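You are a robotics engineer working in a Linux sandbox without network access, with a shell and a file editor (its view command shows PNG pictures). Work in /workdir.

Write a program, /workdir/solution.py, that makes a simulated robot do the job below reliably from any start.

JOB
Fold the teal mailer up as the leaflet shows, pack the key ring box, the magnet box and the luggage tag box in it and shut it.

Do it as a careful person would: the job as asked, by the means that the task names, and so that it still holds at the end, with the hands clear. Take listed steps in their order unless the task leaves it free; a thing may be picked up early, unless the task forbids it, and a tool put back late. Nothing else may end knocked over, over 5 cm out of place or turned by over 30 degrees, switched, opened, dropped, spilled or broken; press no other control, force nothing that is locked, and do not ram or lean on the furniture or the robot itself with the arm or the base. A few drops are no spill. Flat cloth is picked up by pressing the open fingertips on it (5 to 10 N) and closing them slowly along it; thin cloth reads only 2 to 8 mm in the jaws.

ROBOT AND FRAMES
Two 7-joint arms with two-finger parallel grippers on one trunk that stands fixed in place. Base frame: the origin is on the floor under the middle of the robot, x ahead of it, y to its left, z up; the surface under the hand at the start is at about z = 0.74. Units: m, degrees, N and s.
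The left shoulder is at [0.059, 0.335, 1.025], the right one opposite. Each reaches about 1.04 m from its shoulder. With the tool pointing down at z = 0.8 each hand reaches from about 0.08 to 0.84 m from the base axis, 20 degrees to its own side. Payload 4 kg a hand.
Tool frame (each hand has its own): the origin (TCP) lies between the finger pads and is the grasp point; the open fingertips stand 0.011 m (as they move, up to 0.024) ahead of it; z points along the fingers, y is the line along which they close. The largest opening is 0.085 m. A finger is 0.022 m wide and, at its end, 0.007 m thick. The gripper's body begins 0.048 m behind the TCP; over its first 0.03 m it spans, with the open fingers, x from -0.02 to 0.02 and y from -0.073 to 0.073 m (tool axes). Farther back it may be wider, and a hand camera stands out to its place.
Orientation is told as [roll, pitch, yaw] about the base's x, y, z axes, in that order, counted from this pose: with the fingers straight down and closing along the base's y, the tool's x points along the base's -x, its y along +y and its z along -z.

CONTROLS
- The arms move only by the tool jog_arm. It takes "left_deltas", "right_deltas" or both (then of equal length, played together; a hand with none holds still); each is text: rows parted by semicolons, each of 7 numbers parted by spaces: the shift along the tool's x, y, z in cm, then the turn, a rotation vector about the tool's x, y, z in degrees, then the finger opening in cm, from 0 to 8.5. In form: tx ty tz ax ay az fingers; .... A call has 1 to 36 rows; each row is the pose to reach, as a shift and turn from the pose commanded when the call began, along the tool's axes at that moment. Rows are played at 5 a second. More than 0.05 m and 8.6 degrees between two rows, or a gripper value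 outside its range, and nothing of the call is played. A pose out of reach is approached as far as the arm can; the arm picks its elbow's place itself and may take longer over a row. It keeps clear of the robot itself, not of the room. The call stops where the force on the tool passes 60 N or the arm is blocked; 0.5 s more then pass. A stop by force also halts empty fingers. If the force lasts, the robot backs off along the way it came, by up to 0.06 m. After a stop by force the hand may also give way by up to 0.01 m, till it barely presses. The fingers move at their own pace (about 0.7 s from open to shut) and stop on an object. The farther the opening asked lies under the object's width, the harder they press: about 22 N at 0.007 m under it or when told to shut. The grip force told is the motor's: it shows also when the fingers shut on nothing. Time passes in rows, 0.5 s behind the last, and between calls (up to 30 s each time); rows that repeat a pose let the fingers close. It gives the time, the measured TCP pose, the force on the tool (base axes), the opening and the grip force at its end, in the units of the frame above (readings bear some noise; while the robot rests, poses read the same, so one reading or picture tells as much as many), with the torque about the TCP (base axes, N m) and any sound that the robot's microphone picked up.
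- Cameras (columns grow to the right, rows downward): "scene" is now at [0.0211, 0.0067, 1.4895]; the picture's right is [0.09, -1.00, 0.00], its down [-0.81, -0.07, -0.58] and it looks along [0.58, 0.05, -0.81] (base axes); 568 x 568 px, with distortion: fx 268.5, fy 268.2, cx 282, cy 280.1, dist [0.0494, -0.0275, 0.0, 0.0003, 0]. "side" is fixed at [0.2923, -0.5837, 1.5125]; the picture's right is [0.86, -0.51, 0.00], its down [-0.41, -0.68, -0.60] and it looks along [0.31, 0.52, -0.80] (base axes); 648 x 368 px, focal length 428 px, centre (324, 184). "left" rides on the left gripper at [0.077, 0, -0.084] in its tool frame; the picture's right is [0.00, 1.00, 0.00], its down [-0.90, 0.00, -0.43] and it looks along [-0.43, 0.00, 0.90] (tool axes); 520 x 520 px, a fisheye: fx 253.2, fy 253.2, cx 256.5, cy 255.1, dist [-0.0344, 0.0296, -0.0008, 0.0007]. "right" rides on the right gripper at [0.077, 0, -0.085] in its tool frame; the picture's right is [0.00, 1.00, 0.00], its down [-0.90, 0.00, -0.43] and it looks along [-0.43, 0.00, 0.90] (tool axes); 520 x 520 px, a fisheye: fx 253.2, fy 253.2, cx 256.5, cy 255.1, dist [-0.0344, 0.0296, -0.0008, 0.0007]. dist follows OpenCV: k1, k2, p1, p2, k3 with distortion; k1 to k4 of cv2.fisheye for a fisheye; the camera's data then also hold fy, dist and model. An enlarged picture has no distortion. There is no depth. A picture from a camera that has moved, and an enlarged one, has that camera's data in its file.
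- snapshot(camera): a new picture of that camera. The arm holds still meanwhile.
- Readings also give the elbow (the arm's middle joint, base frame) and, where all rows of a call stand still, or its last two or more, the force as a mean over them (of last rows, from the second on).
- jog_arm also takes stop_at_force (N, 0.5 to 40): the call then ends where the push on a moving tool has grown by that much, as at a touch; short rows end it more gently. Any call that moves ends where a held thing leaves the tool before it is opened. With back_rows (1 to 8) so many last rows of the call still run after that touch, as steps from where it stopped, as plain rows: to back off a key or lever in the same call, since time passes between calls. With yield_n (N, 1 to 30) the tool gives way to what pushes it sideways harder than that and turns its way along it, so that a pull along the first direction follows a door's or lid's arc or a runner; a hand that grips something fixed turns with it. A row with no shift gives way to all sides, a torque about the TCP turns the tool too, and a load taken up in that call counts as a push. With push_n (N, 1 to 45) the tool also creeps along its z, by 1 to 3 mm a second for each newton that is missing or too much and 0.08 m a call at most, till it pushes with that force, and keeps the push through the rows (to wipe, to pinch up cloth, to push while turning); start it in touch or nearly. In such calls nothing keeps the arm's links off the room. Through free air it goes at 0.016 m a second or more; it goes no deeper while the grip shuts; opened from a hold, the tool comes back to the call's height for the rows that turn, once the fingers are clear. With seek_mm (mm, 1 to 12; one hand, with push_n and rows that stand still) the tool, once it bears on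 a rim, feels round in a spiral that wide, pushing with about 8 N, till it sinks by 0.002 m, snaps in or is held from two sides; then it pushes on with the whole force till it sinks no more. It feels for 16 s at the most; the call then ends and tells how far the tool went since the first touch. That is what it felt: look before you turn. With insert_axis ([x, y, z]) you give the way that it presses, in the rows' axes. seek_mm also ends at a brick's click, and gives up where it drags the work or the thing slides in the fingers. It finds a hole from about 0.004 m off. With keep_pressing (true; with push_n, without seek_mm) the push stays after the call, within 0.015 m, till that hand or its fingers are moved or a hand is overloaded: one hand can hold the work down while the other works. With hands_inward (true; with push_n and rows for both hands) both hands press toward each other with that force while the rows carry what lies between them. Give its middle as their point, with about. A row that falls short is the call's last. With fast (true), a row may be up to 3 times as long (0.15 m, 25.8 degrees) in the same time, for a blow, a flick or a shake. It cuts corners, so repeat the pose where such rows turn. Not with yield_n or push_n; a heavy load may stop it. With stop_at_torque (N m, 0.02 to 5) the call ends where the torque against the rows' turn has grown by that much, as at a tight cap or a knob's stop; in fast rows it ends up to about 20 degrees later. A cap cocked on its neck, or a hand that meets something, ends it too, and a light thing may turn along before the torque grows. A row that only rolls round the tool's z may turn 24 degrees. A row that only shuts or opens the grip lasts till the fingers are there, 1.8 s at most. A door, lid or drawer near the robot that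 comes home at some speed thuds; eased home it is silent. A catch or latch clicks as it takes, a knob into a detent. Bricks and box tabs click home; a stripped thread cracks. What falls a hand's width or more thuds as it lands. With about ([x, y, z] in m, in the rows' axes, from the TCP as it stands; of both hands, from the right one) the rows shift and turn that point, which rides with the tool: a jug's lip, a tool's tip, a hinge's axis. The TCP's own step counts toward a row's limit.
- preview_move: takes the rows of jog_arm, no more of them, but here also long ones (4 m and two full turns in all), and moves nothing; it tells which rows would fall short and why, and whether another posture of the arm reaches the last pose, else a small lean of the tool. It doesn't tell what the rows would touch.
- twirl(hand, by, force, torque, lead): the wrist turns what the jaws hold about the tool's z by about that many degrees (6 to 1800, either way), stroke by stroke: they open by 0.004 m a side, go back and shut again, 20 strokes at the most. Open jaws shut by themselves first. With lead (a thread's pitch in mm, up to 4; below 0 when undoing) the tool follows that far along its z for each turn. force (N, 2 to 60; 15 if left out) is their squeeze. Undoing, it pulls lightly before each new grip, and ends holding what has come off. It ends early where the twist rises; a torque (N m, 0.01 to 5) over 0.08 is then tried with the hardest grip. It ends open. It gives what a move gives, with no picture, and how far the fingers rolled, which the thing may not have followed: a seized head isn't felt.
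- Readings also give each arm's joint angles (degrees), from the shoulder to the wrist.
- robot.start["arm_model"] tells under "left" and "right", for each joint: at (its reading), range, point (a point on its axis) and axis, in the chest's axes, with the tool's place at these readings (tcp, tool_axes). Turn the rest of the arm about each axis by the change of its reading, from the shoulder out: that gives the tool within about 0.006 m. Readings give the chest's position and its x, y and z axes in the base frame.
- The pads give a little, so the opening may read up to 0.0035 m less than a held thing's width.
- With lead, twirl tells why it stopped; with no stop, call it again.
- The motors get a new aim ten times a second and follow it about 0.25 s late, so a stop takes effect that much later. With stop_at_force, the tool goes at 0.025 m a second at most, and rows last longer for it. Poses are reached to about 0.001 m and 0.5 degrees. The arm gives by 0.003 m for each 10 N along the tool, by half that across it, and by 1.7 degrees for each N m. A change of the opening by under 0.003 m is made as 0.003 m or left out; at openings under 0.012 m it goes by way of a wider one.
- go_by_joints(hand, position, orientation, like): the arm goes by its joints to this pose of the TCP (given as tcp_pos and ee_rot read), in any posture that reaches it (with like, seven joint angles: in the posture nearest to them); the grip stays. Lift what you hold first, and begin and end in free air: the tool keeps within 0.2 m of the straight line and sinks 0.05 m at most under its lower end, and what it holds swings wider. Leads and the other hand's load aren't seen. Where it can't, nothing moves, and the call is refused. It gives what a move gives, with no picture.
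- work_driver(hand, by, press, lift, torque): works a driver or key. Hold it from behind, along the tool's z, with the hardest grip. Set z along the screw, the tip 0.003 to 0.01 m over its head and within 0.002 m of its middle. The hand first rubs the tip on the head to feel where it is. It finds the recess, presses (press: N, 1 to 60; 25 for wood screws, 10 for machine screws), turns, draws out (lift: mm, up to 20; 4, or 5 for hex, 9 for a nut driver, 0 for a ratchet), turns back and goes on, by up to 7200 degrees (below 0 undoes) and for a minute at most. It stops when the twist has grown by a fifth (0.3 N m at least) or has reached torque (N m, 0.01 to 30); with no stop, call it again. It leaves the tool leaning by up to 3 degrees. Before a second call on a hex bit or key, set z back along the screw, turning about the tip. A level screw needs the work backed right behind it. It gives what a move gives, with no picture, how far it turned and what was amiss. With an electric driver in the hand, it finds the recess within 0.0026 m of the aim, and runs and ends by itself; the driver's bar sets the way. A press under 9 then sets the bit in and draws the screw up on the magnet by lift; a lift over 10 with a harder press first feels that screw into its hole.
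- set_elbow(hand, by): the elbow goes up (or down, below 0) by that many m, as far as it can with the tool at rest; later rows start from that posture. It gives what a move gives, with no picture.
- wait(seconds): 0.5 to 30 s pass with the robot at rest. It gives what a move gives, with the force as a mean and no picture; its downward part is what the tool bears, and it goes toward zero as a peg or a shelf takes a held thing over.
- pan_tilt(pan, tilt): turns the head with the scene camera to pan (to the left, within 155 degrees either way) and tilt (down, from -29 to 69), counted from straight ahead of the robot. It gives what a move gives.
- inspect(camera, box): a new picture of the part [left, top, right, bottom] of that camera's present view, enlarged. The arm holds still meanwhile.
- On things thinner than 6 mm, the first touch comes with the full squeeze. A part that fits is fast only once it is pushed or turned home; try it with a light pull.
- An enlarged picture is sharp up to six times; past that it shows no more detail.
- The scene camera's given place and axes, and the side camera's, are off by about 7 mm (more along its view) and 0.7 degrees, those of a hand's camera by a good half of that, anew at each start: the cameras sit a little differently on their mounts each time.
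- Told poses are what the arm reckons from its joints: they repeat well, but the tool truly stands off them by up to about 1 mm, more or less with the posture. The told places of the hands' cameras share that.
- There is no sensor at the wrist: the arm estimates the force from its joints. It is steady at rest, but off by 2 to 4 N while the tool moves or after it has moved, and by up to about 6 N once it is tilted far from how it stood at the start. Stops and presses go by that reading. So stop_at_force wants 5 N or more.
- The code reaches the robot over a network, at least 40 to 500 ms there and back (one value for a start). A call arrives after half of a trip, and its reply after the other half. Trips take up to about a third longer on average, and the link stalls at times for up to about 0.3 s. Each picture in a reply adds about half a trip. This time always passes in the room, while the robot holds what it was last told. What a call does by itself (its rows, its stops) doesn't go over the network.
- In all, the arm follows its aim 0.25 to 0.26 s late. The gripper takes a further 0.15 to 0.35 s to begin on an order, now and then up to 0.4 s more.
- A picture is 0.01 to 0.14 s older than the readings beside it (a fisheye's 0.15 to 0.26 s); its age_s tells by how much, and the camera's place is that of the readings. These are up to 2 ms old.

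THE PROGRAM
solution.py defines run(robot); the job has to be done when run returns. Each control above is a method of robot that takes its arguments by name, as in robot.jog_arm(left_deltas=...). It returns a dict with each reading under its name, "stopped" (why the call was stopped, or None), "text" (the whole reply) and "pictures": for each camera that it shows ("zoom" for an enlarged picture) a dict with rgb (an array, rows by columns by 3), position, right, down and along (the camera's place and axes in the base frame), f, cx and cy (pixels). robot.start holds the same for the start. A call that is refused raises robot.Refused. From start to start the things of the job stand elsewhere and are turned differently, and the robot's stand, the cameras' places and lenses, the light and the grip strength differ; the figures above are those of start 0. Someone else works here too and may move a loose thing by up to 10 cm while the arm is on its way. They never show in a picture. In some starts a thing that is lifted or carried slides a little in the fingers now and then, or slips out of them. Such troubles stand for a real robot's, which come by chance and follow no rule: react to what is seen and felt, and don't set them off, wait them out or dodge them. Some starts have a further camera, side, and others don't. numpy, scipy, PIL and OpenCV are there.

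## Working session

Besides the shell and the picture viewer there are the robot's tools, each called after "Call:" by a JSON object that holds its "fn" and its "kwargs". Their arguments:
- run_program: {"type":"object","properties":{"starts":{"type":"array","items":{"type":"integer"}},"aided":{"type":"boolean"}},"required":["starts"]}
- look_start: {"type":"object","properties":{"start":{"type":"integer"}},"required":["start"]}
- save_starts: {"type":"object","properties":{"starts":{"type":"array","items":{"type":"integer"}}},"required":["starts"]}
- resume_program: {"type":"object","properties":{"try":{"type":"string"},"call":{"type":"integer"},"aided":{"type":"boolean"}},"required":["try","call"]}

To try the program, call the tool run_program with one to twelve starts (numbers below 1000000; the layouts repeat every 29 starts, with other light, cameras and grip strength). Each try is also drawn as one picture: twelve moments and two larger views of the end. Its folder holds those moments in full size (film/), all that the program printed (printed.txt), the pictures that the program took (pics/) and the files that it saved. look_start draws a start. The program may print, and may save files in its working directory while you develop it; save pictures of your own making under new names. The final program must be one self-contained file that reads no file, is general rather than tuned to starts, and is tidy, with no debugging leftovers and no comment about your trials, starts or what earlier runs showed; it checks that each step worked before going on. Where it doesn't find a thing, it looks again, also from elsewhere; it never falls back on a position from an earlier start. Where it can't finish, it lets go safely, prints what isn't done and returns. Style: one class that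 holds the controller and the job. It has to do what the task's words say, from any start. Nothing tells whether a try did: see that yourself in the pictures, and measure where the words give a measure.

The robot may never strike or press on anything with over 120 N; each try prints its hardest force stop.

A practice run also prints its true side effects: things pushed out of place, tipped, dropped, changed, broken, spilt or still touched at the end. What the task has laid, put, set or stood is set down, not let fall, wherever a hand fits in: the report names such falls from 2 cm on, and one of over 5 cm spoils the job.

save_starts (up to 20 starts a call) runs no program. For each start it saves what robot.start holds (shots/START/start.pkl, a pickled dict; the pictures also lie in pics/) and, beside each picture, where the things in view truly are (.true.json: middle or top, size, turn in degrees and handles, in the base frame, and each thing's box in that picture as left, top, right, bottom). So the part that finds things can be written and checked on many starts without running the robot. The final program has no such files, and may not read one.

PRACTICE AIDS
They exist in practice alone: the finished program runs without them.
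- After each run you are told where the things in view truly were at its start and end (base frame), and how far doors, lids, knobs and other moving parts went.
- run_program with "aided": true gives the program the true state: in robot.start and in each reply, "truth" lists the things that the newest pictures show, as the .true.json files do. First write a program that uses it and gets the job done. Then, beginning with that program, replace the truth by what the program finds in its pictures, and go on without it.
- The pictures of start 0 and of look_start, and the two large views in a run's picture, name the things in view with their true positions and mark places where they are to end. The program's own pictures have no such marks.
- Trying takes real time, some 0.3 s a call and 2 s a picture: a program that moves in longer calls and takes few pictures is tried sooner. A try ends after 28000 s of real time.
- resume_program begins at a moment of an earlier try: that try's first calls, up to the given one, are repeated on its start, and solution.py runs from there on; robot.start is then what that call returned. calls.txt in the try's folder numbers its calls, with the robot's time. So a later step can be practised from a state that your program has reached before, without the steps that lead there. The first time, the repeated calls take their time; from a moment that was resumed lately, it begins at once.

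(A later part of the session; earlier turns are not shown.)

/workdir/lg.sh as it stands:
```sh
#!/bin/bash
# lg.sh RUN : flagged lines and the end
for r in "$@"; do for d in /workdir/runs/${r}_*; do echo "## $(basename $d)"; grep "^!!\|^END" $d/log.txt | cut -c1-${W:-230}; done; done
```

Call:
{"fn": "run_program", "kwargs": {"starts": [0,1,3,4,5,7,9,10], "aided": true}}

```text
start 0: the program ran to its end; ended at 1195 s after 504 calls; force stops 0; side effects: none; picture: runs/051_start0/film.png
truly, at the start (base frame, m): teal mailer middle [0.482, 0.027, 0.741], turned -158.0 degrees; key ring box middle [0.447, 0.402, 0.748], turned 144.0 degrees; teal mailer inside top [0.484, 0.024, 0.743], turned -158.0 degrees; magnet box middle [0.364, -0.301, 0.748], turned -93.0 degrees; luggage tag box middle [0.432, 0.211, 0.748], turned 97.0 degrees; teal mailer lid middle [0.545, -0.125, 0.741], turned to -0.0 degrees (shut 90.0, open 0.0); teal mailer tuck flap middle [0.575, -0.197, 0.741], turned to -0.0 degrees (shut 90.0, open 0.0); teal mailer back wall middle [0.514, -0.05, 0.741], turned to -0.0 degrees (shut 90.0, open 0.0); teal mailer right lid wing middle [0.443, -0.167, 0.741], turned to 0.0 degrees (shut 90.0, open 0.0); teal mailer right back ear middle [0.405, -0.093, 0.741], turned to 0.0 degrees (shut 90.0, open 0.0); teal mailer left lid wing middle [0.647, -0.082, 0.741], turned to 0.0 degrees (shut 90.0, open 0.0); teal mailer left front ear middle [0.56, 0.148, 0.741], turned to -0.0 degrees (shut 90.0, open 0.0); teal mailer left back ear middle [0.622, -0.003, 0.741], turned to 0.0 degrees (shut 90.0, open 0.0); teal mailer front wall middle [0.451, 0.104, 0.741], turned to 0.0 degrees (shut 90.0, open 0.0); teal mailer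 right outer wall middle [0.362, -0.022, 0.741], turned to -0.0 degrees (shut 90.0, open 0.0); teal mailer left outer wall middle [0.603, 0.077, 0.741], turned to -0.0 degrees (shut 90.0, open 0.0)
truly, at the end (base frame, m): teal mailer middle [0.479, -0.058, 0.741], turned -92.0 degrees; key ring box middle [0.484, -0.056, 0.751], turned 88.0 degrees; teal mailer inside top [0.483, -0.058, 0.743], turned -92.0 degrees; magnet box middle [0.481, -0.056, 0.767], turned -93.0 degrees; luggage tag box middle [0.486, -0.055, 0.783], turned 88.0 degrees; teal mailer right wall top middle [0.475, -0.153, 0.804], turned to 94.6 degrees (shut 90.0, open 0.0); teal mailer right front ear middle [0.446, -0.152, 0.772], turned to 89.4 degrees (shut 90.0, open 0.0); teal mailer right outer wall middle [0.475, -0.156, 0.773], turned to 89.6 degrees (shut 90.0, open 0.0); teal mailer right lid wing middle [0.477, -0.144, 0.78], turned to 91.7 degrees (shut 90.0, open 0.0); teal mailer right inner wall middle [0.476, -0.149, 0.773], turned to 84.7 degrees (shut 90.0, open 0.0); teal mailer right back ear middle [0.504, -0.154, 0.771], turned to 89.5 degrees (shut 90.0, open 0.0); teal mailer lid middle [0.479, -0.058, 0.803], turned to 90.8 degrees (shut 90.0, open 0.0); teal mailer front wall middle [0.427, -0.056, 0.773], turned to 89.5 degrees (shut 90.0, open 0.0); teal mailer tuck flap middle [0.43, -0.056, 0.773], turned to 88.8 degrees (shut 90.0, open 0.0); teal mailer left wall top middle [0.482, 0.037, 0.804], turned to 93.7 degrees (shut 90.0, open 0.0); teal mailer left front ear middle [0.453, 0.038, 0.772], turned to 89.4 degrees (shut 90.0, open 0.0)
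truly, parts that move: teal mailer lid turns from 90 (shut) to 0 (open) degrees: -0 at the start, -39.1 to 90.8 on the way, 90.8 at the end; teal mailer tuck flap turns from 90 (shut) to 0 (open) degrees: -0 at the start, -1.4 to 132.8 on the way, 88.8 at the end; teal mailer back wall turns from 90 (shut) to 0 (open) degrees: -0 at the start, -0 to 152.1 on the way, 90.9 at the end; teal mailer right lid wing turns from 90 (shut) to 0 (open) degrees: 0 at the start, -0.3 to 156.4 on the way, 91.7 at the end; teal mailer right back ear turns from 90 (shut) to 0 (open) degrees: 0 at the start, -43.1 to 149.5 on the way, 89.5 at the end; teal mailer left lid wing turns from 90 (shut) to 0 (open) degrees: 0 at the start, -6.9 to 151 on the way, 89.2 at the end; teal mailer left front ear turns from 90 (shut) to 0 (open) degrees: -0 at the start, -44.7 to 149.8 on the way, 89.4 at the end; teal mailer left back ear turns from 90 (shut) to 0 (open) degrees: 0 at the start, -43.1 to 146.9 on the way, 89.5 at the end

start 1: the program ran to its end; ended at 1165 s after 498 calls; force stops 0; side effects: none; picture: runs/051_start1/film.png
truly, at the start (base frame, m): teal mailer middle [0.402, 0.045, 0.741], turned -101.0 degrees; key ring box middle [0.577, 0.301, 0.748], turned 62.0 degrees; teal mailer inside top [0.406, 0.044, 0.743], turned -101.0 degrees; magnet box middle [0.615, -0.296, 0.748], turned 54.0 degrees; luggage tag box middle [0.392, 0.361, 0.748], turned 160.0 degrees; teal mailer right lid wing middle [0.543, -0.095, 0.741], turned to 0.0 degrees (shut 90.0, open 0.0); teal mailer left inner wall middle [0.441, 0.24, 0.741], turned to -0.0 degrees (shut 90.0, open 0.0); teal mailer left wall top middle [0.434, 0.207, 0.741], turned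 to -0.0 degrees (shut 90.0, open 0.0); teal mailer right back ear middle [0.46, -0.086, 0.741], turned to 0.0 degrees (shut 90.0, open 0.0); teal mailer left outer wall middle [0.427, 0.172, 0.741], turned to -0.0 degrees (shut 90.0, open 0.0); teal mailer lid middle [0.564, 0.013, 0.741], turned to -0.0 degrees (shut 90.0, open 0.0); teal mailer left back ear middle [0.505, 0.144, 0.741], turned to 0.0 degrees (shut 90.0, open 0.0); teal mailer back wall middle [0.484, 0.029, 0.741], turned to -0.0 degrees (shut 90.0, open 0.0); teal mailer tuck flap middle [0.64, -0.002, 0.741], turned to -0.0 degrees (shut 90.0, open 0.0); teal mailer left front ear middle [0.345, 0.176, 0.741], turned to -0.0 degrees (shut 90.0, open 0.0); teal mailer right outer wall middle [0.377, -0.083, 0.741], turned to -0.0 degrees (shut 90.0, open 0.0)
truly, at the end (base frame, m): teal mailer middle [0.496, -0.051, 0.741], turned -89.0 degrees; key ring box middle [0.495, -0.051, 0.751], turned -90.0 degrees; teal mailer inside top [0.5, -0.051, 0.743], turned -89.0 degrees; magnet box middle [0.499, -0.05, 0.767], turned 91.0 degrees; luggage tag box middle [0.498, -0.05, 0.783], turned 91.0 degrees; teal mailer right wall top middle [0.496, -0.146, 0.804], turned to 94.3 degrees (shut 90.0, open 0.0); teal mailer right front ear middle [0.467, -0.146, 0.772], turned to 89.4 degrees (shut 90.0, open 0.0); teal mailer right outer wall middle [0.496, -0.15, 0.773], turned to 89.6 degrees (shut 90.0, open 0.0); teal mailer right lid wing middle [0.498, -0.138, 0.779], turned to 89.9 degrees (shut 90.0, open 0.0); teal mailer right inner wall middle [0.496, -0.142, 0.773], turned to 85.0 degrees (shut 90.0, open 0.0); teal mailer right back ear middle [0.525, -0.146, 0.771], turned to 89.5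 degrees (shut 90.0, open 0.0); teal mailer lid middle [0.496, -0.051, 0.802], turned to 91.3 degrees (shut 90.0, open 0.0); teal mailer left wall top middle [0.495, 0.044, 0.804], turned to 93.9 degrees (shut 90.0, open 0.0); teal mailer front wall middle [0.444, -0.052, 0.773], turned to 89.2 degrees (shut 90.0, open 0.0); teal mailer tuck flap middle [0.447, -0.052, 0.772], turned to 88.3 degrees (shut 90.0, open 0.0); teal mailer left front ear middle [0.465, 0.044, 0.772], turned to 89.7 degrees (shut 90.0, open 0.0)
truly, parts that move: teal mailer right lid wing turns from 90 (shut) to 0 (open) degrees: 0 at the start, -0.4 to 153.4 on the way, 89.9 at the end; teal mailer left inner wall turns from 90 (shut) to 0 (open) degrees: -0 at the start, -0 to 109.8 on the way, 85.4 at the end; teal mailer left wall top turns from 90 (shut) to 0 (open) degrees: -0 at the start, -0.7 to 98.6 on the way, 93.9 at the end; teal mailer right back ear turns from 90 (shut) to 0 (open) degrees: 0 at the start, -51.7 to 149 on the way, 89.5 at the end; teal mailer left outer wall turns from 90 (shut) to 0 (open) degrees: -0 at the start, -0.3 to 90.4 on the way, 89.6 at the end; teal mailer lid turns from 90 (shut) to 0 (open) degrees: -0 at the start, -37.6 to 91.5 on the way, 91.3 at the end; teal mailer left back ear turns from 90 (shut) to 0 (open) degrees: 0 at the start, -51.7 to 145.8 on the way, 89.5 at the end; teal mailer back wall turns from 90 (shut) to 0 (open) degrees: -0 at the start, -0 to 154.4 on the way, 91.2 at the end

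start 3: the program ran to its end; ended at 1222 s after 505 calls; force stops 0; side effects: none; picture: runs/051_start3/film.png
truly, at the start (base frame, m): teal mailer middle [0.438, -0.028, 0.741], turned -101.0 degrees; key ring box middle [0.567, 0.245, 0.748], turned 93.0 degrees; teal mailer inside top [0.442, -0.029, 0.743], turned -101.0 degrees; magnet box middle [0.666, -0.282, 0.748], turned -166.0 degrees; luggage tag box middle [0.644, 0.149, 0.748], turned 118.0 degrees; teal mailer right outer wall middle [0.413, -0.156, 0.741], turned to -0.0 degrees (shut 90.0, open 0.0); teal mailer left inner wall middle [0.475, 0.167, 0.741], turned to -0.0 degrees (shut 90.0, open 0.0); teal mailer right wall top middle [0.407, -0.19, 0.741], turned to -0.0 degrees (shut 90.0, open 0.0); teal mailer right back ear middle [0.496, -0.159, 0.741], turned to 0.0 degrees (shut 90.0, open 0.0); teal mailer right inner wall middle [0.4, -0.223, 0.741], turned to -0.0 degrees (shut 90.0, open 0.0); teal mailer left wall top middle [0.469, 0.134, 0.741], turned to -0.0 degrees (shut 90.0, open 0.0); teal mailer right front ear middle [0.335, -0.128, 0.741], turned to -0.0 degrees (shut 90.0, open 0.0); teal mailer back wall middle [0.519, -0.044, 0.741], turned to -0.0 degrees (shut 90.0, open 0.0); teal mailer left outer wall middle [0.462, 0.1, 0.741], turned to -0.0 degrees (shut 90.0, open 0.0); teal mailer right lid wing middle [0.578, -0.167, 0.741], turned to 0.0 degrees (shut 90.0, open 0.0); teal mailer front wall middle [0.356, -0.012, 0.741], turned to 0.0 degrees (shut 90.0, open 0.0)
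truly, at the end (base frame, m): teal mailer middle [0.496, -0.052, 0.741], turned -90.0 degrees; key ring box middle [0.496, -0.052, 0.751], turned 89.0 degrees; teal mailer inside top [0.5, -0.052, 0.743], turned -90.0 degrees; magnet box middle [0.499, -0.053, 0.767], turned -90.0 degrees; luggage tag box middle [0.497, -0.053, 0.783], turned 90.0 degrees; teal mailer right wall top middle [0.496, -0.147, 0.804], turned to 93.3 degrees (shut 90.0, open 0.0); teal mailer right front ear middle [0.466, -0.147, 0.772], turned to 89.4 degrees (shut 90.0, open 0.0); teal mailer right outer wall middle [0.496, -0.151, 0.773], turned to 89.6 degrees (shut 90.0, open 0.0); teal mailer right lid wing middle [0.497, -0.139, 0.779], turned to 89.7 degrees (shut 90.0, open 0.0); teal mailer right inner wall middle [0.496, -0.144, 0.773], turned to 86.0 degrees (shut 90.0, open 0.0); teal mailer right back ear middle [0.524, -0.147, 0.771], turned to 89.5 degrees (shut 90.0, open 0.0); teal mailer lid middle [0.496, -0.052, 0.802], turned to 91.2 degrees (shut 90.0, open 0.0); teal mailer front wall middle [0.444, -0.052, 0.773], turned to 89.2 degrees (shut 90.0, open 0.0); teal mailer left wall top middle [0.496, 0.043, 0.804], turned to 93.9 degrees (shut 90.0, open 0.0); teal mailer tuck flap middle [0.447, -0.052, 0.772], turned to 88.4 degrees (shut 90.0, open 0.0); teal mailer left front ear middle [0.467, 0.043, 0.772], turned to 89.4 degrees (shut 90.0, open 0.0)
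truly, parts that move: teal mailer right outer wall turns from 90 (shut) to 0 (open) degrees: -0 at the start, -0 to 90.3 on the way, 89.6 at the end; teal mailer left inner wall turns from 90 (shut) to 0 (open) degrees: -0 at the start, -0 to 109.5 on the way, 85.4 at the end; teal mailer right wall top turns from 90 (shut) to 0 (open) degrees: -0 at the start, -0 to 94.3 on the way, 93.3 at the end; teal mailer right back ear turns from 90 (shut) to 0 (open) degrees: 0 at the start, -45.8 to 147.1 on the way, 89.5 at the end; teal mailer right inner wall turns from 90 (shut) to 0 (open) degrees: -0 at the start, -0 to 109.9 on the way, 86 at the end; teal mailer left wall top turns from 90 (shut) to 0 (open) degrees: -0 at the start, -0.6 to 99.4 on the way, 93.9 at the end; teal mailer right front ear turns from 90 (shut) to 0 (open) degrees: -0 at the start, -41.9 to 150.8 on the way, 89.4 at the end; teal mailer back wall turns from 90 (shut) to 0 (open) degrees: -0 at the start, -0 to 152.8 on the way, 91.2 at the end

start 4: the program ran to its end; ended at 1147 s after 548 calls; force stops 0; side effects: none; picture: runs/051_start4/film.png
truly, at the start (base frame, m): teal mailer middle [0.449, -0.073, 0.741], turned -96.0 degrees; key ring box middle [0.404, 0.285, 0.748], turned 177.0 degrees; teal mailer inside top [0.453, -0.073, 0.743], turned -96.0 degrees; magnet box middle [0.52, -0.327, 0.748], turned 158.0 degrees; luggage tag box middle [0.622, 0.2, 0.748], turned -163.0 degrees; teal mailer left inner wall middle [0.47, 0.125, 0.741], turned to -0.0 degrees (shut 90.0, open 0.0); teal mailer right inner wall middle [0.429, -0.271, 0.741], turned to -0.0 degrees (shut 90.0, open 0.0); teal mailer right wall top middle [0.432, -0.237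, 0.741], turned to -0.0 degrees (shut 90.0, open 0.0); teal mailer right outer wall middle [0.436, -0.202, 0.741], turned to -0.0 degrees (shut 90.0, open 0.0); teal mailer right back ear middle [0.518, -0.198, 0.741], turned to 0.0 degrees (shut 90.0, open 0.0); teal mailer left wall top middle [0.466, 0.091, 0.741], turned to -0.0 degrees (shut 90.0, open 0.0); teal mailer right lid wing middle [0.601, -0.199, 0.741], turned to 0.0 degrees (shut 90.0, open 0.0); teal mailer right front ear middle [0.356, -0.181, 0.741], turned to -0.0 degrees (shut 90.0, open 0.0); teal mailer left back ear middle [0.543, 0.036, 0.741], turned to 0.0 degrees (shut 90.0, open 0.0); teal mailer left outer wall middle [0.463, 0.056, 0.741], turned to -0.0 degrees (shut 90.0, open 0.0); teal mailer back wall middle [0.532, -0.081, 0.741], turned to -0.0 degrees (shut 90.0, open 0.0)
truly, at the end (base frame, m): teal mailer middle [0.489, -0.049, 0.741], turned -92.0 degrees; key ring box middle [0.487, -0.047, 0.751], turned 88.0 degrees; teal mailer inside top [0.493, -0.049, 0.743], turned -92.0 degrees; magnet box middle [0.488, -0.047, 0.767], turned -92.0 degrees; luggage tag box middle [0.491, -0.049, 0.783], turned 89.0 degrees; teal mailer right wall top middle [0.486, -0.144, 0.804], turned to 94.6 degrees (shut 90.0, open 0.0); teal mailer right front ear middle [0.456, -0.143, 0.772], turned to 89.4 degrees (shut 90.0, open 0.0); teal mailer right outer wall middle [0.485, -0.147, 0.773], turned to 89.6 degrees (shut 90.0, open 0.0); teal mailer right lid wing middle [0.487, -0.134, 0.779], turned to 93.3 degrees (shut 90.0, open 0.0); teal mailer right inner wall middle [0.486, -0.14, 0.773], turned to 84.7 degrees (shut 90.0, open 0.0); teal mailer right back ear middle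 [0.514, -0.145, 0.771], turned to 89.5 degrees (shut 90.0, open 0.0); teal mailer lid middle [0.489, -0.049, 0.802], turned to 91.3 degrees (shut 90.0, open 0.0); teal mailer left wall top middle [0.493, 0.046, 0.804], turned to 92.9 degrees (shut 90.0, open 0.0); teal mailer front wall middle [0.437, -0.047, 0.773], turned to 89.2 degrees (shut 90.0, open 0.0); teal mailer tuck flap middle [0.44, -0.047, 0.772], turned to 88.3 degrees (shut 90.0, open 0.0); teal mailer left front ear middle [0.463, 0.047, 0.772], turned to 89.4 degrees (shut 90.0, open 0.0)
truly, parts that move: teal mailer left inner wall turns from 90 (shut) to 0 (open) degrees: -0 at the start, -0.1 to 110.1 on the way, 86.4 at the end; teal mailer right inner wall turns from 90 (shut) to 0 (open) degrees: -0 at the start, -0 to 108.2 on the way, 84.7 at the end; teal mailer right wall top turns from 90 (shut) to 0 (open) degrees: -0 at the start, -0 to 94.8 on the way, 94.6 at the end; teal mailer right outer wall turns from 90 (shut) to 0 (open) degrees: -0 at the start, -0 to 90 on the way, 89.6 at the end; teal mailer right back ear turns from 90 (shut) to 0 (open) degrees: 0 at the start, -44.8 to 151.7 on the way, 89.5 at the end; teal mailer left wall top turns from 90 (shut) to 0 (open) degrees: -0 at the start, -0.6 to 99.1 on the way, 92.9 at the end; teal mailer right lid wing turns from 90 (shut) to 0 (open) degrees: 0 at the start, -1.3 to 158.2 on the way, 93.3 at the end; teal mailer right front ear turns from 90 (shut) to 0 (open) degrees: -0 at the start, -40.4 to 155.5 on the way, 89.4 at the end
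While trying to roll the left side wall in: the left tab did not click.
While trying to fold the flap: the left hand met nothing where it should.

start 5: the program ran to its end; ended at 557 s after 283 calls; force stops 0; side effects: none; picture: runs/051_start5/film.png
truly, at the start (base frame, m): teal mailer middle [0.399, -0.108, 0.741], turned -57.0 degrees; key ring box middle [0.595, 0.284, 0.748], turned -68.0 degrees; teal mailer inside top [0.402, -0.106, 0.743], turned -57.0 degrees; magnet box middle [0.616, -0.29, 0.748], turned -74.0 degrees; luggage tag box middle [0.553, 0.162, 0.748], turned -107.0 degrees; teal mailer right inner wall middle [0.506, -0.276, 0.741], turned to -0.0 degrees (shut 90.0, open 0.0); teal mailer right wall top middle [0.488, -0.247, 0.741], turned to -0.0 degrees (shut 90.0, open 0.0); teal mailer right outer wall middle [0.469, -0.218, 0.741], turned to -0.0 degrees (shut 90.0, open 0.0); teal mailer right back ear middle [0.531, -0.164, 0.741], turned to 0.0 degrees (shut 90.0, open 0.0); teal mailer right lid wing middle [0.597, -0.113, 0.741], turned to 0.0 degrees (shut 90.0, open 0.0); teal mailer right front ear middle [0.394, -0.251, 0.741], turned to -0.0 degrees (shut 90.0, open 0.0); teal mailer left lid wing middle [0.478, 0.073, 0.741], turned to 0.0 degrees (shut 90.0, open 0.0); teal mailer back wall middle [0.469, -0.064, 0.741], turned to -0.0 degrees (shut 90.0, open 0.0); teal mailer lid middle [0.538, -0.02, 0.741], turned to -0.0 degrees (shut 90.0, open 0.0); teal mailer left back ear middle [0.404, 0.035, 0.741], turned to 0.0 degrees (shut 90.0, open 0.0); teal mailer front wall middle [0.329, -0.153, 0.741], turned to 0.0 degrees (shut 90.0, open 0.0)
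truly, at the end (base frame, m): teal mailer middle [0.479, -0.061, 0.741], turned -83.0 degrees; key ring box middle [0.601, 0.314, 0.748], turned 0.0 degrees; teal mailer inside top [0.483, -0.061, 0.743], turned -83.0 degrees; magnet box middle [0.616, -0.414, 0.748], turned 1.0 degrees; luggage tag box middle [0.48, 0.317, 0.748], turned -180.0 degrees; teal mailer right lid wing middle [0.54, -0.165, 0.854], turned to -0.4 degrees (shut 90.0, open 0.0); teal mailer tuck flap middle [0.524, -0.056, 0.932], turned to -1.3 degrees (shut 90.0, open 0.0); teal mailer right front ear middle [0.459, -0.16, 0.774], turned to 90.3 degrees (shut 90.0, open 0.0); teal mailer right inner wall middle [0.504, -0.259, 0.742], turned to -0.0 degrees (shut 90.0, open 0.0); teal mailer right wall top middle [0.5, -0.225, 0.742], turned to 0.0 degrees (shut 90.0, open 0.0); teal mailer right outer wall middle [0.495, -0.19, 0.742], turned to 0.0 degrees (shut 90.0, open 0.0); teal mailer left lid wing middle [0.512, 0.054, 0.854], turned to -0.0 degrees (shut 90.0, open 0.0); teal mailer right back ear middle [0.519, -0.153, 0.771], turned to 87.6 degrees (shut 90.0, open 0.0); teal mailer lid middle [0.526, -0.055, 0.854], turned to 0.1 degrees (shut 90.0, open 0.0); teal mailer left inner wall middle [0.454, 0.136, 0.742], turned to 0.6 degrees (shut 90.0, open 0.0); teal mailer front wall middle [0.424, -0.068, 0.773], turned to 83.0 degrees (shut 90.0, open 0.0)
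truly, parts that move: teal mailer right inner wall turns from 90 (shut) to 0 (open) degrees: -0 at the start, -0 to -0 on the way, -0 at the end; teal mailer right wall top turns from 90 (shut) to 0 (open) degrees: -0 at the start, -0 to 0.1 on the way, 0 at the end; teal mailer right outer wall turns from 90 (shut) to 0 (open) degrees: -0 at the start, -0 to 0.9 on the way, 0 at the end; teal mailer right back ear turns from 90 (shut) to 0 (open) degrees: 0 at the start, -52.9 to 148.5 on the way, 87.6 at the end; teal mailer right lid wing turns from 90 (shut) to 0 (open) degrees: 0 at the start, -0.4 to 0.3 on the way, -0.4 at the end; teal mailer right front ear turns from 90 (shut) to 0 (open) degrees: -0 at the start, -47 to 153.1 on the way, 90.3 at the end; teal mailer left lid wing turns from 90 (shut) to 0 (open) degrees: 0 at the start, -6.6 to 3.1 on the way, -0 at the end; teal mailer back wall turns from 90 (shut) to 0 (open) degrees: -0 at the start, -0 to 154.7 on the way, 92.1 at the end
While trying to fold the left back ear in: stopped in row 8 (left hand): the arm was blocked (upper arm on something outside); the commanded pose is now the measured one.
While trying to fold the left back ear in: stopped in row 2 (left hand): the arm was blocked (upper arm on something outside); the commanded pose is now the measured one.
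While trying to fold the left back ear in: stopped in row 2 (left hand): the arm was blocked (upper arm on something outside); the commanded pose is now the measured one.
While trying to fold the left back ear in: stopped in row 2 (left hand): the arm was blocked (upper arm on something outside); the commanded pose is now the measured one.
gave up 15
While trying to let go: stopped in row 2 (left hand): the arm was blocked (upper arm on something outside); the commanded pose is now the measured one.
While trying to let go: stopped in row 2 (left hand): the arm was blocked; the commanded pose is now the measured one.
While trying to let go: stopped in row 2 (left hand): the arm was blocked; the commanded pose is now the measured one.

start 7: the program ran to its end; ended at 1178 s after 579 calls; force stops 0; side effects: none; picture: runs/051_start7/film.png
truly, at the start (base frame, m): teal mailer middle [0.525, 0.054, 0.741], turned 119.0 degrees; key ring box middle [0.353, 0.455, 0.748], turned 94.0 degrees; teal mailer inside top [0.521, 0.052, 0.743], turned 119.0 degrees; magnet box middle [0.386, -0.23, 0.748], turned -1.0 degrees; luggage tag box middle [0.445, 0.332, 0.748], turned -98.0 degrees; teal mailer right inner wall middle [0.428, 0.228, 0.741], turned to -0.0 degrees (shut 90.0, open 0.0); teal mailer right front ear middle [0.539, 0.197, 0.741], turned to -0.0 degrees (shut 90.0, open 0.0); teal mailer right wall top middle [0.445, 0.198, 0.741], turned to -0.0 degrees (shut 90.0, open 0.0); teal mailer right outer wall middle [0.462, 0.168, 0.741], turned to -0.0 degrees (shut 90.0, open 0.0); teal mailer lid middle [0.381, -0.025, 0.741], turned to -0.0 degrees (shut 90.0, open 0.0); teal mailer tuck flap middle [0.313, -0.063,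 0.741], turned to -0.0 degrees (shut 90.0, open 0.0); teal mailer back wall middle [0.452, 0.014, 0.741], turned to -0.0 degrees (shut 90.0, open 0.0); teal mailer left lid wing middle [0.434, -0.122, 0.741], turned to 0.0 degrees (shut 90.0, open 0.0); teal mailer right lid wing middle [0.327, 0.071, 0.741], turned to 0.0 degrees (shut 90.0, open 0.0); teal mailer left back ear middle [0.51, -0.088, 0.741], turned to 0.0 degrees (shut 90.0, open 0.0); teal mailer right back ear middle [0.396, 0.118, 0.741], turned to 0.0 degrees (shut 90.0, open 0.0)
truly, at the end (base frame, m): teal mailer middle [0.498, -0.058, 0.741], turned -89.0 degrees; key ring box middle [0.499, -0.058, 0.751], turned 91.0 degrees; teal mailer inside top [0.502, -0.058, 0.743], turned -89.0 degrees; magnet box middle [0.499, -0.059, 0.767], turned 91.0 degrees; luggage tag box middle [0.502, -0.058, 0.783], turned 91.0 degrees; teal mailer right wall top middle [0.499, -0.153, 0.804], turned to 94.2 degrees (shut 90.0, open 0.0); teal mailer right front ear middle [0.47, -0.154, 0.772], turned to 89.4 degrees (shut 90.0, open 0.0); teal mailer right outer wall middle [0.499, -0.157, 0.773], turned to 89.6 degrees (shut 90.0, open 0.0); teal mailer right lid wing middle [0.501, -0.146, 0.779], turned to 89.0 degrees (shut 90.0, open 0.0); teal mailer right inner wall middle [0.499, -0.15, 0.773], turned to 85.1 degrees (shut 90.0, open 0.0); teal mailer right back ear middle [0.528, -0.153, 0.771], turned to 89.5 degrees (shut 90.0, open 0.0); teal mailer lid middle [0.498, -0.058, 0.802], turned to 91.3 degrees (shut 90.0, open 0.0); teal mailer front wall middle [0.446, -0.059, 0.773], turned to 89.2 degrees (shut 90.0, open 0.0); teal mailer tuck flap middle [0.449, -0.059, 0.772], turned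 to 88.3 degrees (shut 90.0, open 0.0); teal mailer left wall top middle [0.497, 0.037, 0.804], turned to 93.7 degrees (shut 90.0, open 0.0); teal mailer left front ear middle [0.467, 0.036, 0.772], turned to 89.4 degrees (shut 90.0, open 0.0)
truly, parts that move: teal mailer right inner wall turns from 90 (shut) to 0 (open) degrees: -0 at the start, -0 to 110.2 on the way, 85.1 at the end; teal mailer right front ear turns from 90 (shut) to 0 (open) degrees: -0 at the start, -43.2 to 152.6 on the way, 89.4 at the end; teal mailer right wall top turns from 90 (shut) to 0 (open) degrees: -0 at the start, -0 to 94.4 on the way, 94.2 at the end; teal mailer right outer wall turns from 90 (shut) to 0 (open) degrees: -0 at the start, -0 to 90.3 on the way, 89.6 at the end; teal mailer lid turns from 90 (shut) to 0 (open) degrees: -0 at the start, -38.9 to 91.5 on the way, 91.3 at the end; teal mailer tuck flap turns from 90 (shut) to 0 (open) degrees: -0 at the start, -0 to 132.4 on the way, 88.3 at the end; teal mailer back wall turns from 90 (shut) to 0 (open) degrees: -0 at the start, -0 to 153.1 on the way, 91.2 at the end; teal mailer left lid wing turns from 90 (shut) to 0 (open) degrees: 0 at the start, -1.5 to 152.9 on the way, 89.5 at the end
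While trying to roll the right side wall in: the right tab did not click.

start 9: the program ran to its end; ended at 1085 s after 485 calls; force stops 0; side effects: none; picture: runs/051_start9/film.png
truly, at the start (base frame, m): teal mailer middle [0.54, 0.046, 0.741], turned 1.0 degrees; key ring box middle [0.409, 0.373, 0.748], turned -13.0 degrees; teal mailer inside top [0.54, 0.05, 0.743], turned 1.0 degrees; magnet box middle [0.349, -0.164, 0.748], turned -35.0 degrees; luggage tag box middle [0.546, 0.456, 0.748], turned -87.0 degrees; teal mailer front wall middle [0.541, -0.037, 0.741], turned to 0.0 degrees (shut 90.0, open 0.0); teal mailer left front ear middle [0.423, -0.037, 0.741], turned to -0.0 degrees (shut 90.0, open 0.0); teal mailer right front ear middle [0.658, -0.034, 0.741], turned to -0.0 degrees (shut 90.0, open 0.0); teal mailer left outer wall middle [0.41, 0.045, 0.741], turned to -0.0 degrees (shut 90.0, open 0.0); teal mailer right outer wall middle [0.67, 0.047, 0.741], turned to -0.0 degrees (shut 90.0, open 0.0); teal mailer left wall top middle [0.375, 0.044, 0.741], turned to -0.0 degrees (shut 90.0, open 0.0); teal mailer tuck flap middle [0.537, 0.288, 0.741], turned to -0.0 degrees (shut 90.0, open 0.0); teal mailer right wall top middle [0.705, 0.048, 0.741], turned to -0.0 degrees (shut 90.0, open 0.0); teal mailer left lid wing middle [0.428, 0.209, 0.741], turned to 0.0 degrees (shut 90.0, open 0.0); teal mailer back wall middle [0.539, 0.129, 0.741], turned to -0.0 degrees (shut 90.0, open 0.0); teal mailer left inner wall middle [0.341, 0.044, 0.741], turned to -0.0 degrees (shut 90.0, open 0.0)
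truly, at the end (base frame, m): teal mailer middle [0.491, -0.05, 0.741], turned -88.0 degrees; key ring box middle [0.409, 0.373, 0.748], turned -13.0 degrees; teal mailer inside top [0.495, -0.05, 0.743], turned -88.0 degrees; magnet box middle [0.361, -0.411, 0.748], turned 0.0 degrees; luggage tag box middle [0.546, 0.456, 0.748], turned -87.0 degrees; teal mailer right lid wing middle [0.544, -0.158, 0.854], turned to 2.7 degrees (shut 90.0, open 0.0); teal mailer right wall top middle [0.495, -0.145, 0.804], turned to 94.1 degrees (shut 90.0, open 0.0); teal mailer tuck flap middle [0.54, -0.048, 0.932], turned to 0.3 degrees (shut 90.0, open 0.0); teal mailer right front ear middle [0.466, -0.146, 0.771], turned to 89.5 degrees (shut 90.0, open 0.0); teal mailer left inner wall middle [0.484, 0.121, 0.787], turned to -45.1 degrees (shut 90.0, open 0.0); teal mailer right outer wall middle [0.495, -0.149, 0.773], turned to 89.6 degrees (shut 90.0, open 0.0); teal mailer right inner wall middle [0.495, -0.141, 0.773], turned to 85.2 degrees (shut 90.0, open 0.0); teal mailer left lid wing middle [0.532, 0.061, 0.854], turned to 9.7 degrees (shut 90.0, open 0.0); teal mailer right back ear middle [0.523, -0.144, 0.771], turned to 89.5 degrees (shut 90.0, open 0.0); teal mailer lid middle [0.541, -0.048, 0.854], turned to -0.6 degrees (shut 90.0, open 0.0); teal mailer left wall top middle [0.484, 0.109, 0.757], turned to 98.4 degrees (shut 90.0, open 0.0)
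truly, parts that move: teal mailer front wall turns from 90 (shut) to 0 (open) degrees: 0 at the start, 0 to 153.3 on the way, 91.1 at the end; teal mailer left front ear turns from 90 (shut) to 0 (open) degrees: -0 at the start, -47.1 to 150.5 on the way, 87.4 at the end; teal mailer right front ear turns from 90 (shut) to 0 (open) degrees: -0 at the start, -47.1 to 150.5 on the way, 89.5 at the end; teal mailer left outer wall turns from 90 (shut) to 0 (open) degrees: -0 at the start, -0.8 to 84.6 on the way, 10.7 at the end; teal mailer right outer wall turns from 90 (shut) to 0 (open) degrees: -0 at the start, -0 to 90.3 on the way, 89.6 at the end; teal mailer left wall top turns from 90 (shut) to 0 (open) degrees: -0 at the start, -0.6 to 169.2 on the way, 98.4 at the end; teal mailer tuck flap turns from 90 (shut) to 0 (open) degrees: -0 at the start, -1.4 to 3.5 on the way, 0.3 at the end; teal mailer right wall top turns from 90 (shut) to 0 (open) degrees: -0 at the start, -0 to 94.9 on the way, 94.1 at the end
While trying to roll the left side wall in: the left tab did not click.
While trying to roll the left side wall in: the left hand fell short.
While trying to roll the left side wall in: the left tab did not click.
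While trying to roll the left side wall in: the left tab did not click.
gave up 21

start 10: the program ran to its end; ended at 1136 s after 492 calls; force stops 0; side effects: none; picture: runs/051_start10/film.png
truly, at the start (base frame, m): teal mailer middle [0.297, -0.045, 0.741], turned -99.0 degrees; key ring box middle [0.565, 0.152, 0.748], turned -99.0 degrees; teal mailer inside top [0.301, -0.046, 0.743], turned -99.0 degrees; magnet box middle [0.537, -0.365, 0.748], turned -167.0 degrees; luggage tag box middle [0.436, 0.388, 0.748], turned 78.0 degrees; teal mailer right lid wing middle [0.443, -0.178, 0.741], turned to 0.0 degrees (shut 90.0, open 0.0); teal mailer right back ear middle [0.36, -0.174, 0.741], turned to 0.0 degrees (shut 90.0, open 0.0); teal mailer lid middle [0.46, -0.07, 0.741], turned to -0.0 degrees (shut 90.0, open 0.0); teal mailer back wall middle [0.379, -0.058, 0.741], turned to -0.0 degrees (shut 90.0, open 0.0); teal mailer tuck flap middle [0.537, -0.081, 0.741], turned to -0.0 degrees (shut 90.0, open 0.0); teal mailer right outer wall middle [0.278, -0.174, 0.741], turned to -0.0 degrees (shut 90.0, open 0.0); teal mailer left inner wall middle [0.327, 0.151, 0.741], turned to -0.0 degrees (shut 90.0, open 0.0); teal mailer right wall top middle [0.273, -0.208, 0.741], turned to -0.0 degrees (shut 90.0, open 0.0); teal mailer left wall top middle [0.322, 0.118, 0.741], turned to -0.0 degrees (shut 90.0, open 0.0); teal mailer left back ear middle [0.395, 0.059, 0.741], turned to 0.0 degrees (shut 90.0, open 0.0); teal mailer right inner wall middle [0.268, -0.242, 0.741], turned to -0.0 degrees (shut 90.0, open 0.0)
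truly, at the end (base frame, m): teal mailer middle [0.449, -0.056, 0.741], turned -91.0 degrees; key ring box middle [0.451, -0.057, 0.751], turned 89.0 degrees; teal mailer inside top [0.453, -0.056, 0.743], turned -91.0 degrees; magnet box middle [0.451, -0.056, 0.767], turned -91.0 degrees; luggage tag box middle [0.449, -0.056, 0.783], turned -91.0 degrees; teal mailer right wall top middle [0.447, -0.151, 0.804], turned to 94.7 degrees (shut 90.0, open 0.0); teal mailer right front ear middle [0.418, -0.15, 0.772], turned to 89.4 degrees (shut 90.0, open 0.0); teal mailer right outer wall middle [0.447, -0.155, 0.773], turned to 89.6 degrees (shut 90.0, open 0.0); teal mailer right lid wing middle [0.449, -0.143, 0.779], turned to 89.4 degrees (shut 90.0, open 0.0); teal mailer right inner wall middle [0.447, -0.147, 0.773], turned to 84.6 degrees (shut 90.0, open 0.0); teal mailer right back ear middle [0.475, -0.152, 0.771], turned to 89.5 degrees (shut 90.0, open 0.0); teal mailer lid middle [0.449, -0.056, 0.802], turned to 91.5 degrees (shut 90.0, open 0.0); teal mailer left wall top middle [0.451, 0.039, 0.804], turned to 93.2 degrees (shut 90.0, open 0.0); teal mailer front wall middle [0.397, -0.055, 0.773], turned to 89.3 degrees (shut 90.0, open 0.0); teal mailer tuck flap middle [0.4, -0.055, 0.772], turned to 88.1 degrees (shut 90.0, open 0.0); teal mailer left front ear middle [0.422, 0.04, 0.772], turned to 89.4 degrees (shut 90.0, open 0.0)
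truly, parts that move: teal mailer right lid wing turns from 90 (shut) to 0 (open) degrees: 0 at the start, -1.4 to 152.2 on the way, 89.4 at the end; teal mailer right back ear turns from 90 (shut) to 0 (open) degrees: 0 at the start, -49.1 to 149.9 on the way, 89.5 at the end; teal mailer lid turns from 90 (shut) to 0 (open) degrees: -0 at the start, -38.6 to 91.5 on the way, 91.5 at the end; teal mailer back wall turns from 90 (shut) to 0 (open) degrees: -0 at the start, -0 to 153.6 on the way, 91.2 at the end; teal mailer tuck flap turns from 90 (shut) to 0 (open) degrees: -0 at the start, -0.9 to 132.2 on the way, 88.1 at the end; teal mailer right outer wall turns from 90 (shut) to 0 (open) degrees: -0 at the start, -0 to 90.4 on the way, 89.6 at the end; teal mailer left inner wall turns from 90 (shut) to 0 (open) degrees: -0 at the start, -0.1 to 109.1 on the way, 86.1 at the end; teal mailer right wall top turns from 90 (shut) to 0 (open) degrees: -0 at the start, -0 to 95 on the way, 94.7 at the end
```

```bash
cd /workdir && ./lg.sh 051
```

```text
## 051_start0
!! VISION 181 x1 [448. -50. -94.] err [0.5 0.4 0.1] q 0.95 {'bw': (123, 122), 'lbe': (-3, -21), 'rbe': (-3, -21)} tilt 0 | bw=122 fw=39 lbe=-21 lw=3 rbe=-21
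!! ELBOW 0.5009 wall 584.0
END bw=91 f=89 fw=90 lbe=90 lfe=89 liw=86 low=90 lwt=94 lw=89 l=91 rbe=90 rfe=89 riw=85 row=90 rwt=95 rw=92 {'krb': [-2, 5, 11, 0, 0], 'mb': [-2, 2, 27, -1, 0], 'ltb': [-3, 7, 43, 0, 0]} sim 1193 s real 2006 calls 504
## 051_start1
!! VISION 498 x1 [496. -51. -89.] err [-3.4  1.4 -0.5] q 0.95 {'l': (43, 91), 'rw': (80, 90)} tilt 0 | bw=91 f=88 fw=89 lbe=90 lfe=90 liw=85 low=90 lwt=94 lw=89 l=91 rbe=90 rfe=89 riw=85 row=90 rwt=94 rw=90
END bw=91 f=88 fw=89 lbe=90 lfe=90 liw=85 low=90 lwt=94 lw=89 l=91 rbe=90 rfe=89 riw=85 row=90 rwt=94 rw=90 {'krb': [0, -1, 11, -1, 0], 'mb': [-1, 3, 27, 0, 0], 'ltb': [-1, 2, 43, 0, 0]} sim 1165 s real 1912 calls 498
## 051_start10
!! ELBOW 0.5089 wall 582.0
END bw=91 f=88 fw=89 lbe=90 lfe=89 liw=86 low=90 lwt=93 lw=89 l=92 rbe=90 rfe=89 riw=85 row=90 rwt=95 rw=89 {'krb': [1, 2, 11, 0, 0], 'mb': [0, 2, 27, 0, 0], 'ltb': [0, 0, 43, 0, 0]} sim 1134 s real 1950 calls 492
## 051_start3
!! BOX 54 mb right [ 666. -282. -166.] z 0.748 tilt 0 err [ 5.2  3.4 -0.6] m 0.96
!! VISION 190 x1 [440. -48. -90.] err [ 0.6 -0.7 -0. ] q 0.99 {'bw': (120, 118), 'lbe': (-3, -22), 'rbe': (-9, -22)} tilt 0 | bw=118 fw=39 lbe=-22 lw=3 l=2 rbe=-22
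!! ELBOW 0.5011 wall 582.0
!! BOX 397 mb right [ 665. -417.  180.] z 0.748 tilt 0 err [ 4.7  2.5 -0.9] m 0.96
!! BOX 412 mb right [495. -53. -89.] z 0.767 tilt 0 err [-0.5  5.9 -1.3] m 0.96
END bw=91 f=88 fw=89 lbe=90 lfe=89 liw=85 low=90 lwt=94 lw=90 l=91 rbe=90 rfe=89 riw=86 row=90 rwt=93 rw=90 {'krb': [0, 0, 11, -1, 0], 'mb': [1, 3, 27, 0, 0], 'ltb': [1, 1, 43, 0, 0]} sim 1221 s real 2011 calls 505
## 051_start4
!! ELBOW 0.5 wall 584.0
!! TROUBLE 373 roll the left side wall in | the left tab did not click
!! TROUBLE 513 fold the flap | the left hand met nothing where it should
END bw=91 f=88 fw=89 lbe=90 lfe=89 liw=86 low=90 lwt=93 lw=89 l=91 rbe=90 rfe=89 riw=85 row=90 rwt=95 rw=93 {'krb': [-2, -2, 11, 0, 0], 'mb': [-2, -1, 27, 0, 0], 'ltb': [0, 2, 43, 1, 0]} sim 1146 s real 1894 calls 548
## 051_start5
!! VISION 196 x1 [390. -49. -89.] err [-0.5 -0.8  0.5] q 0.82 {'bw': (119, 119), 'lbe': (6, -26), 'rbe': (-28, -26)} tilt 0 | bw=119 fw=38 lbe=-26 lw=3 l=2 rbe=-26
!! TROUBLE 263 fold the left back ear in | stopped in row 8 (left hand): the arm was blocked (upper arm on something outside); the commanded pose is now the measured one
!! TROUBLE 265 fold the left back ear in | stopped in row 2 (left hand): the arm was blocked (upper arm on something outside); the commanded pose is now the measured one
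!! TROUBLE 267 fold the left back ear in | stopped in row 2 (left hand): the arm was blocked (upper arm on something outside); the commanded pose is now the measured one
!! TROUBLE 269 fold the left back ear in | stopped in row 2 (left hand): the arm was blocked (upper arm on something outside); the commanded pose is now the measured one
!! GAVE UP fold the left back ear in
!! TROUBLE 271 fold the left back ear in | stopped in row 2 (left hand): the arm was blocked (upper arm on something outside); the commanded pose is now the measured one
!! TROUBLE 273 fold the left back ear in | stopped in row 2 (left hand): the arm was blocked; the commanded pose is now the measured one
!! TROUBLE 275 fold the left back ear in | stopped in row 2 (left hand): the arm was blocked; the commanded pose is now the measured one
END bw=92 fw=83 lbe=18 lfe=-23 rbe=88 rfe=90 {'krb': [-357, 167, 8, 83, 0], 'mb': [367, 93, 8, 84, 0], 'ltb': [-375, 47, 8, 83, 0]} sim 557 s real 994 calls 283
## 051_start7
!! VISION 244 x1 [397. -48. -88.] err [ 0.7 -0.5 -0.5] q 0.94 {'fw': (63, 90), 'lfe': (-9, -21)} tilt 0 | bw=90 fw=90 lbe=-22 lfe=-21 rbe=-22 rfe=-21
!! VISION 285 x1 [489.  -51.  -89.9] err [1.1 0.3 0.1] q 0.98 {'rfe': (99, 90)} tilt 0 | bw=81 fw=84 lbe=-22 lfe=-21 rbe=88 rfe=90
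!! TROUBLE 392 roll the right side wall in | the right tab did not click
!! VISION 579 x1 [498. -58. -89.] err [ 1.3 -0.2 -0.3] q 0.69 {'l': (53, 91)} tilt 0 | bw=91 f=88 fw=89 lbe=90 lfe=89 liw=86 low=90 lwt=94 lw=90 l=91 rbe=90 rfe=89 riw=85 row=90 rwt=94 rw=89
END bw=91 f=88 fw=89 lbe=90 lfe=89 liw=86 low=90 lwt=94 lw=90 l=91 rbe=90 rfe=89 riw=85 row=90 rwt=94 rw=89 {'krb': [0, 1, 11, 0, 0], 'mb': [1, 1, 27, 0, 0], 'ltb': [0, 4, 43, 0, 0]} sim 1178 s real 2018 calls 579
## 051_start9
!! VISION 187 x1 [432. -50. -90.] err [ 1.8 -0.7  0.6] q 0.99 {'bw': (120, 118), 'lbe': (-45, -18), 'rbe': (-12, -18)} tilt 0 | bw=118 fw=40 lbe=-18 lw=3 l=2 rbe=-18
!! TROUBLE 369 roll the left side wall in | the left tab did not click
!! TROUBLE 408 roll the left side wall in | the left hand fell short
!! TROUBLE 453 roll the left side wall in | the left tab did not click
!! TROUBLE 485 roll the left side wall in | the left tab did not click
!! GAVE UP roll the left side wall in
END bw=91 fw=91 lbe=86 lfe=87 liw=-45 low=11 lwt=98 lw=10 rbe=90 rfe=90 riw=85 row=90 rwt=94 rw=3 {'krb': [-426, -67, 8, 75, 0], 'mb': [356, -143, 8, 88, 0], 'ltb': [-504, 73, 8, 1, 0]} sim 1085 s real 1778 calls 485
```

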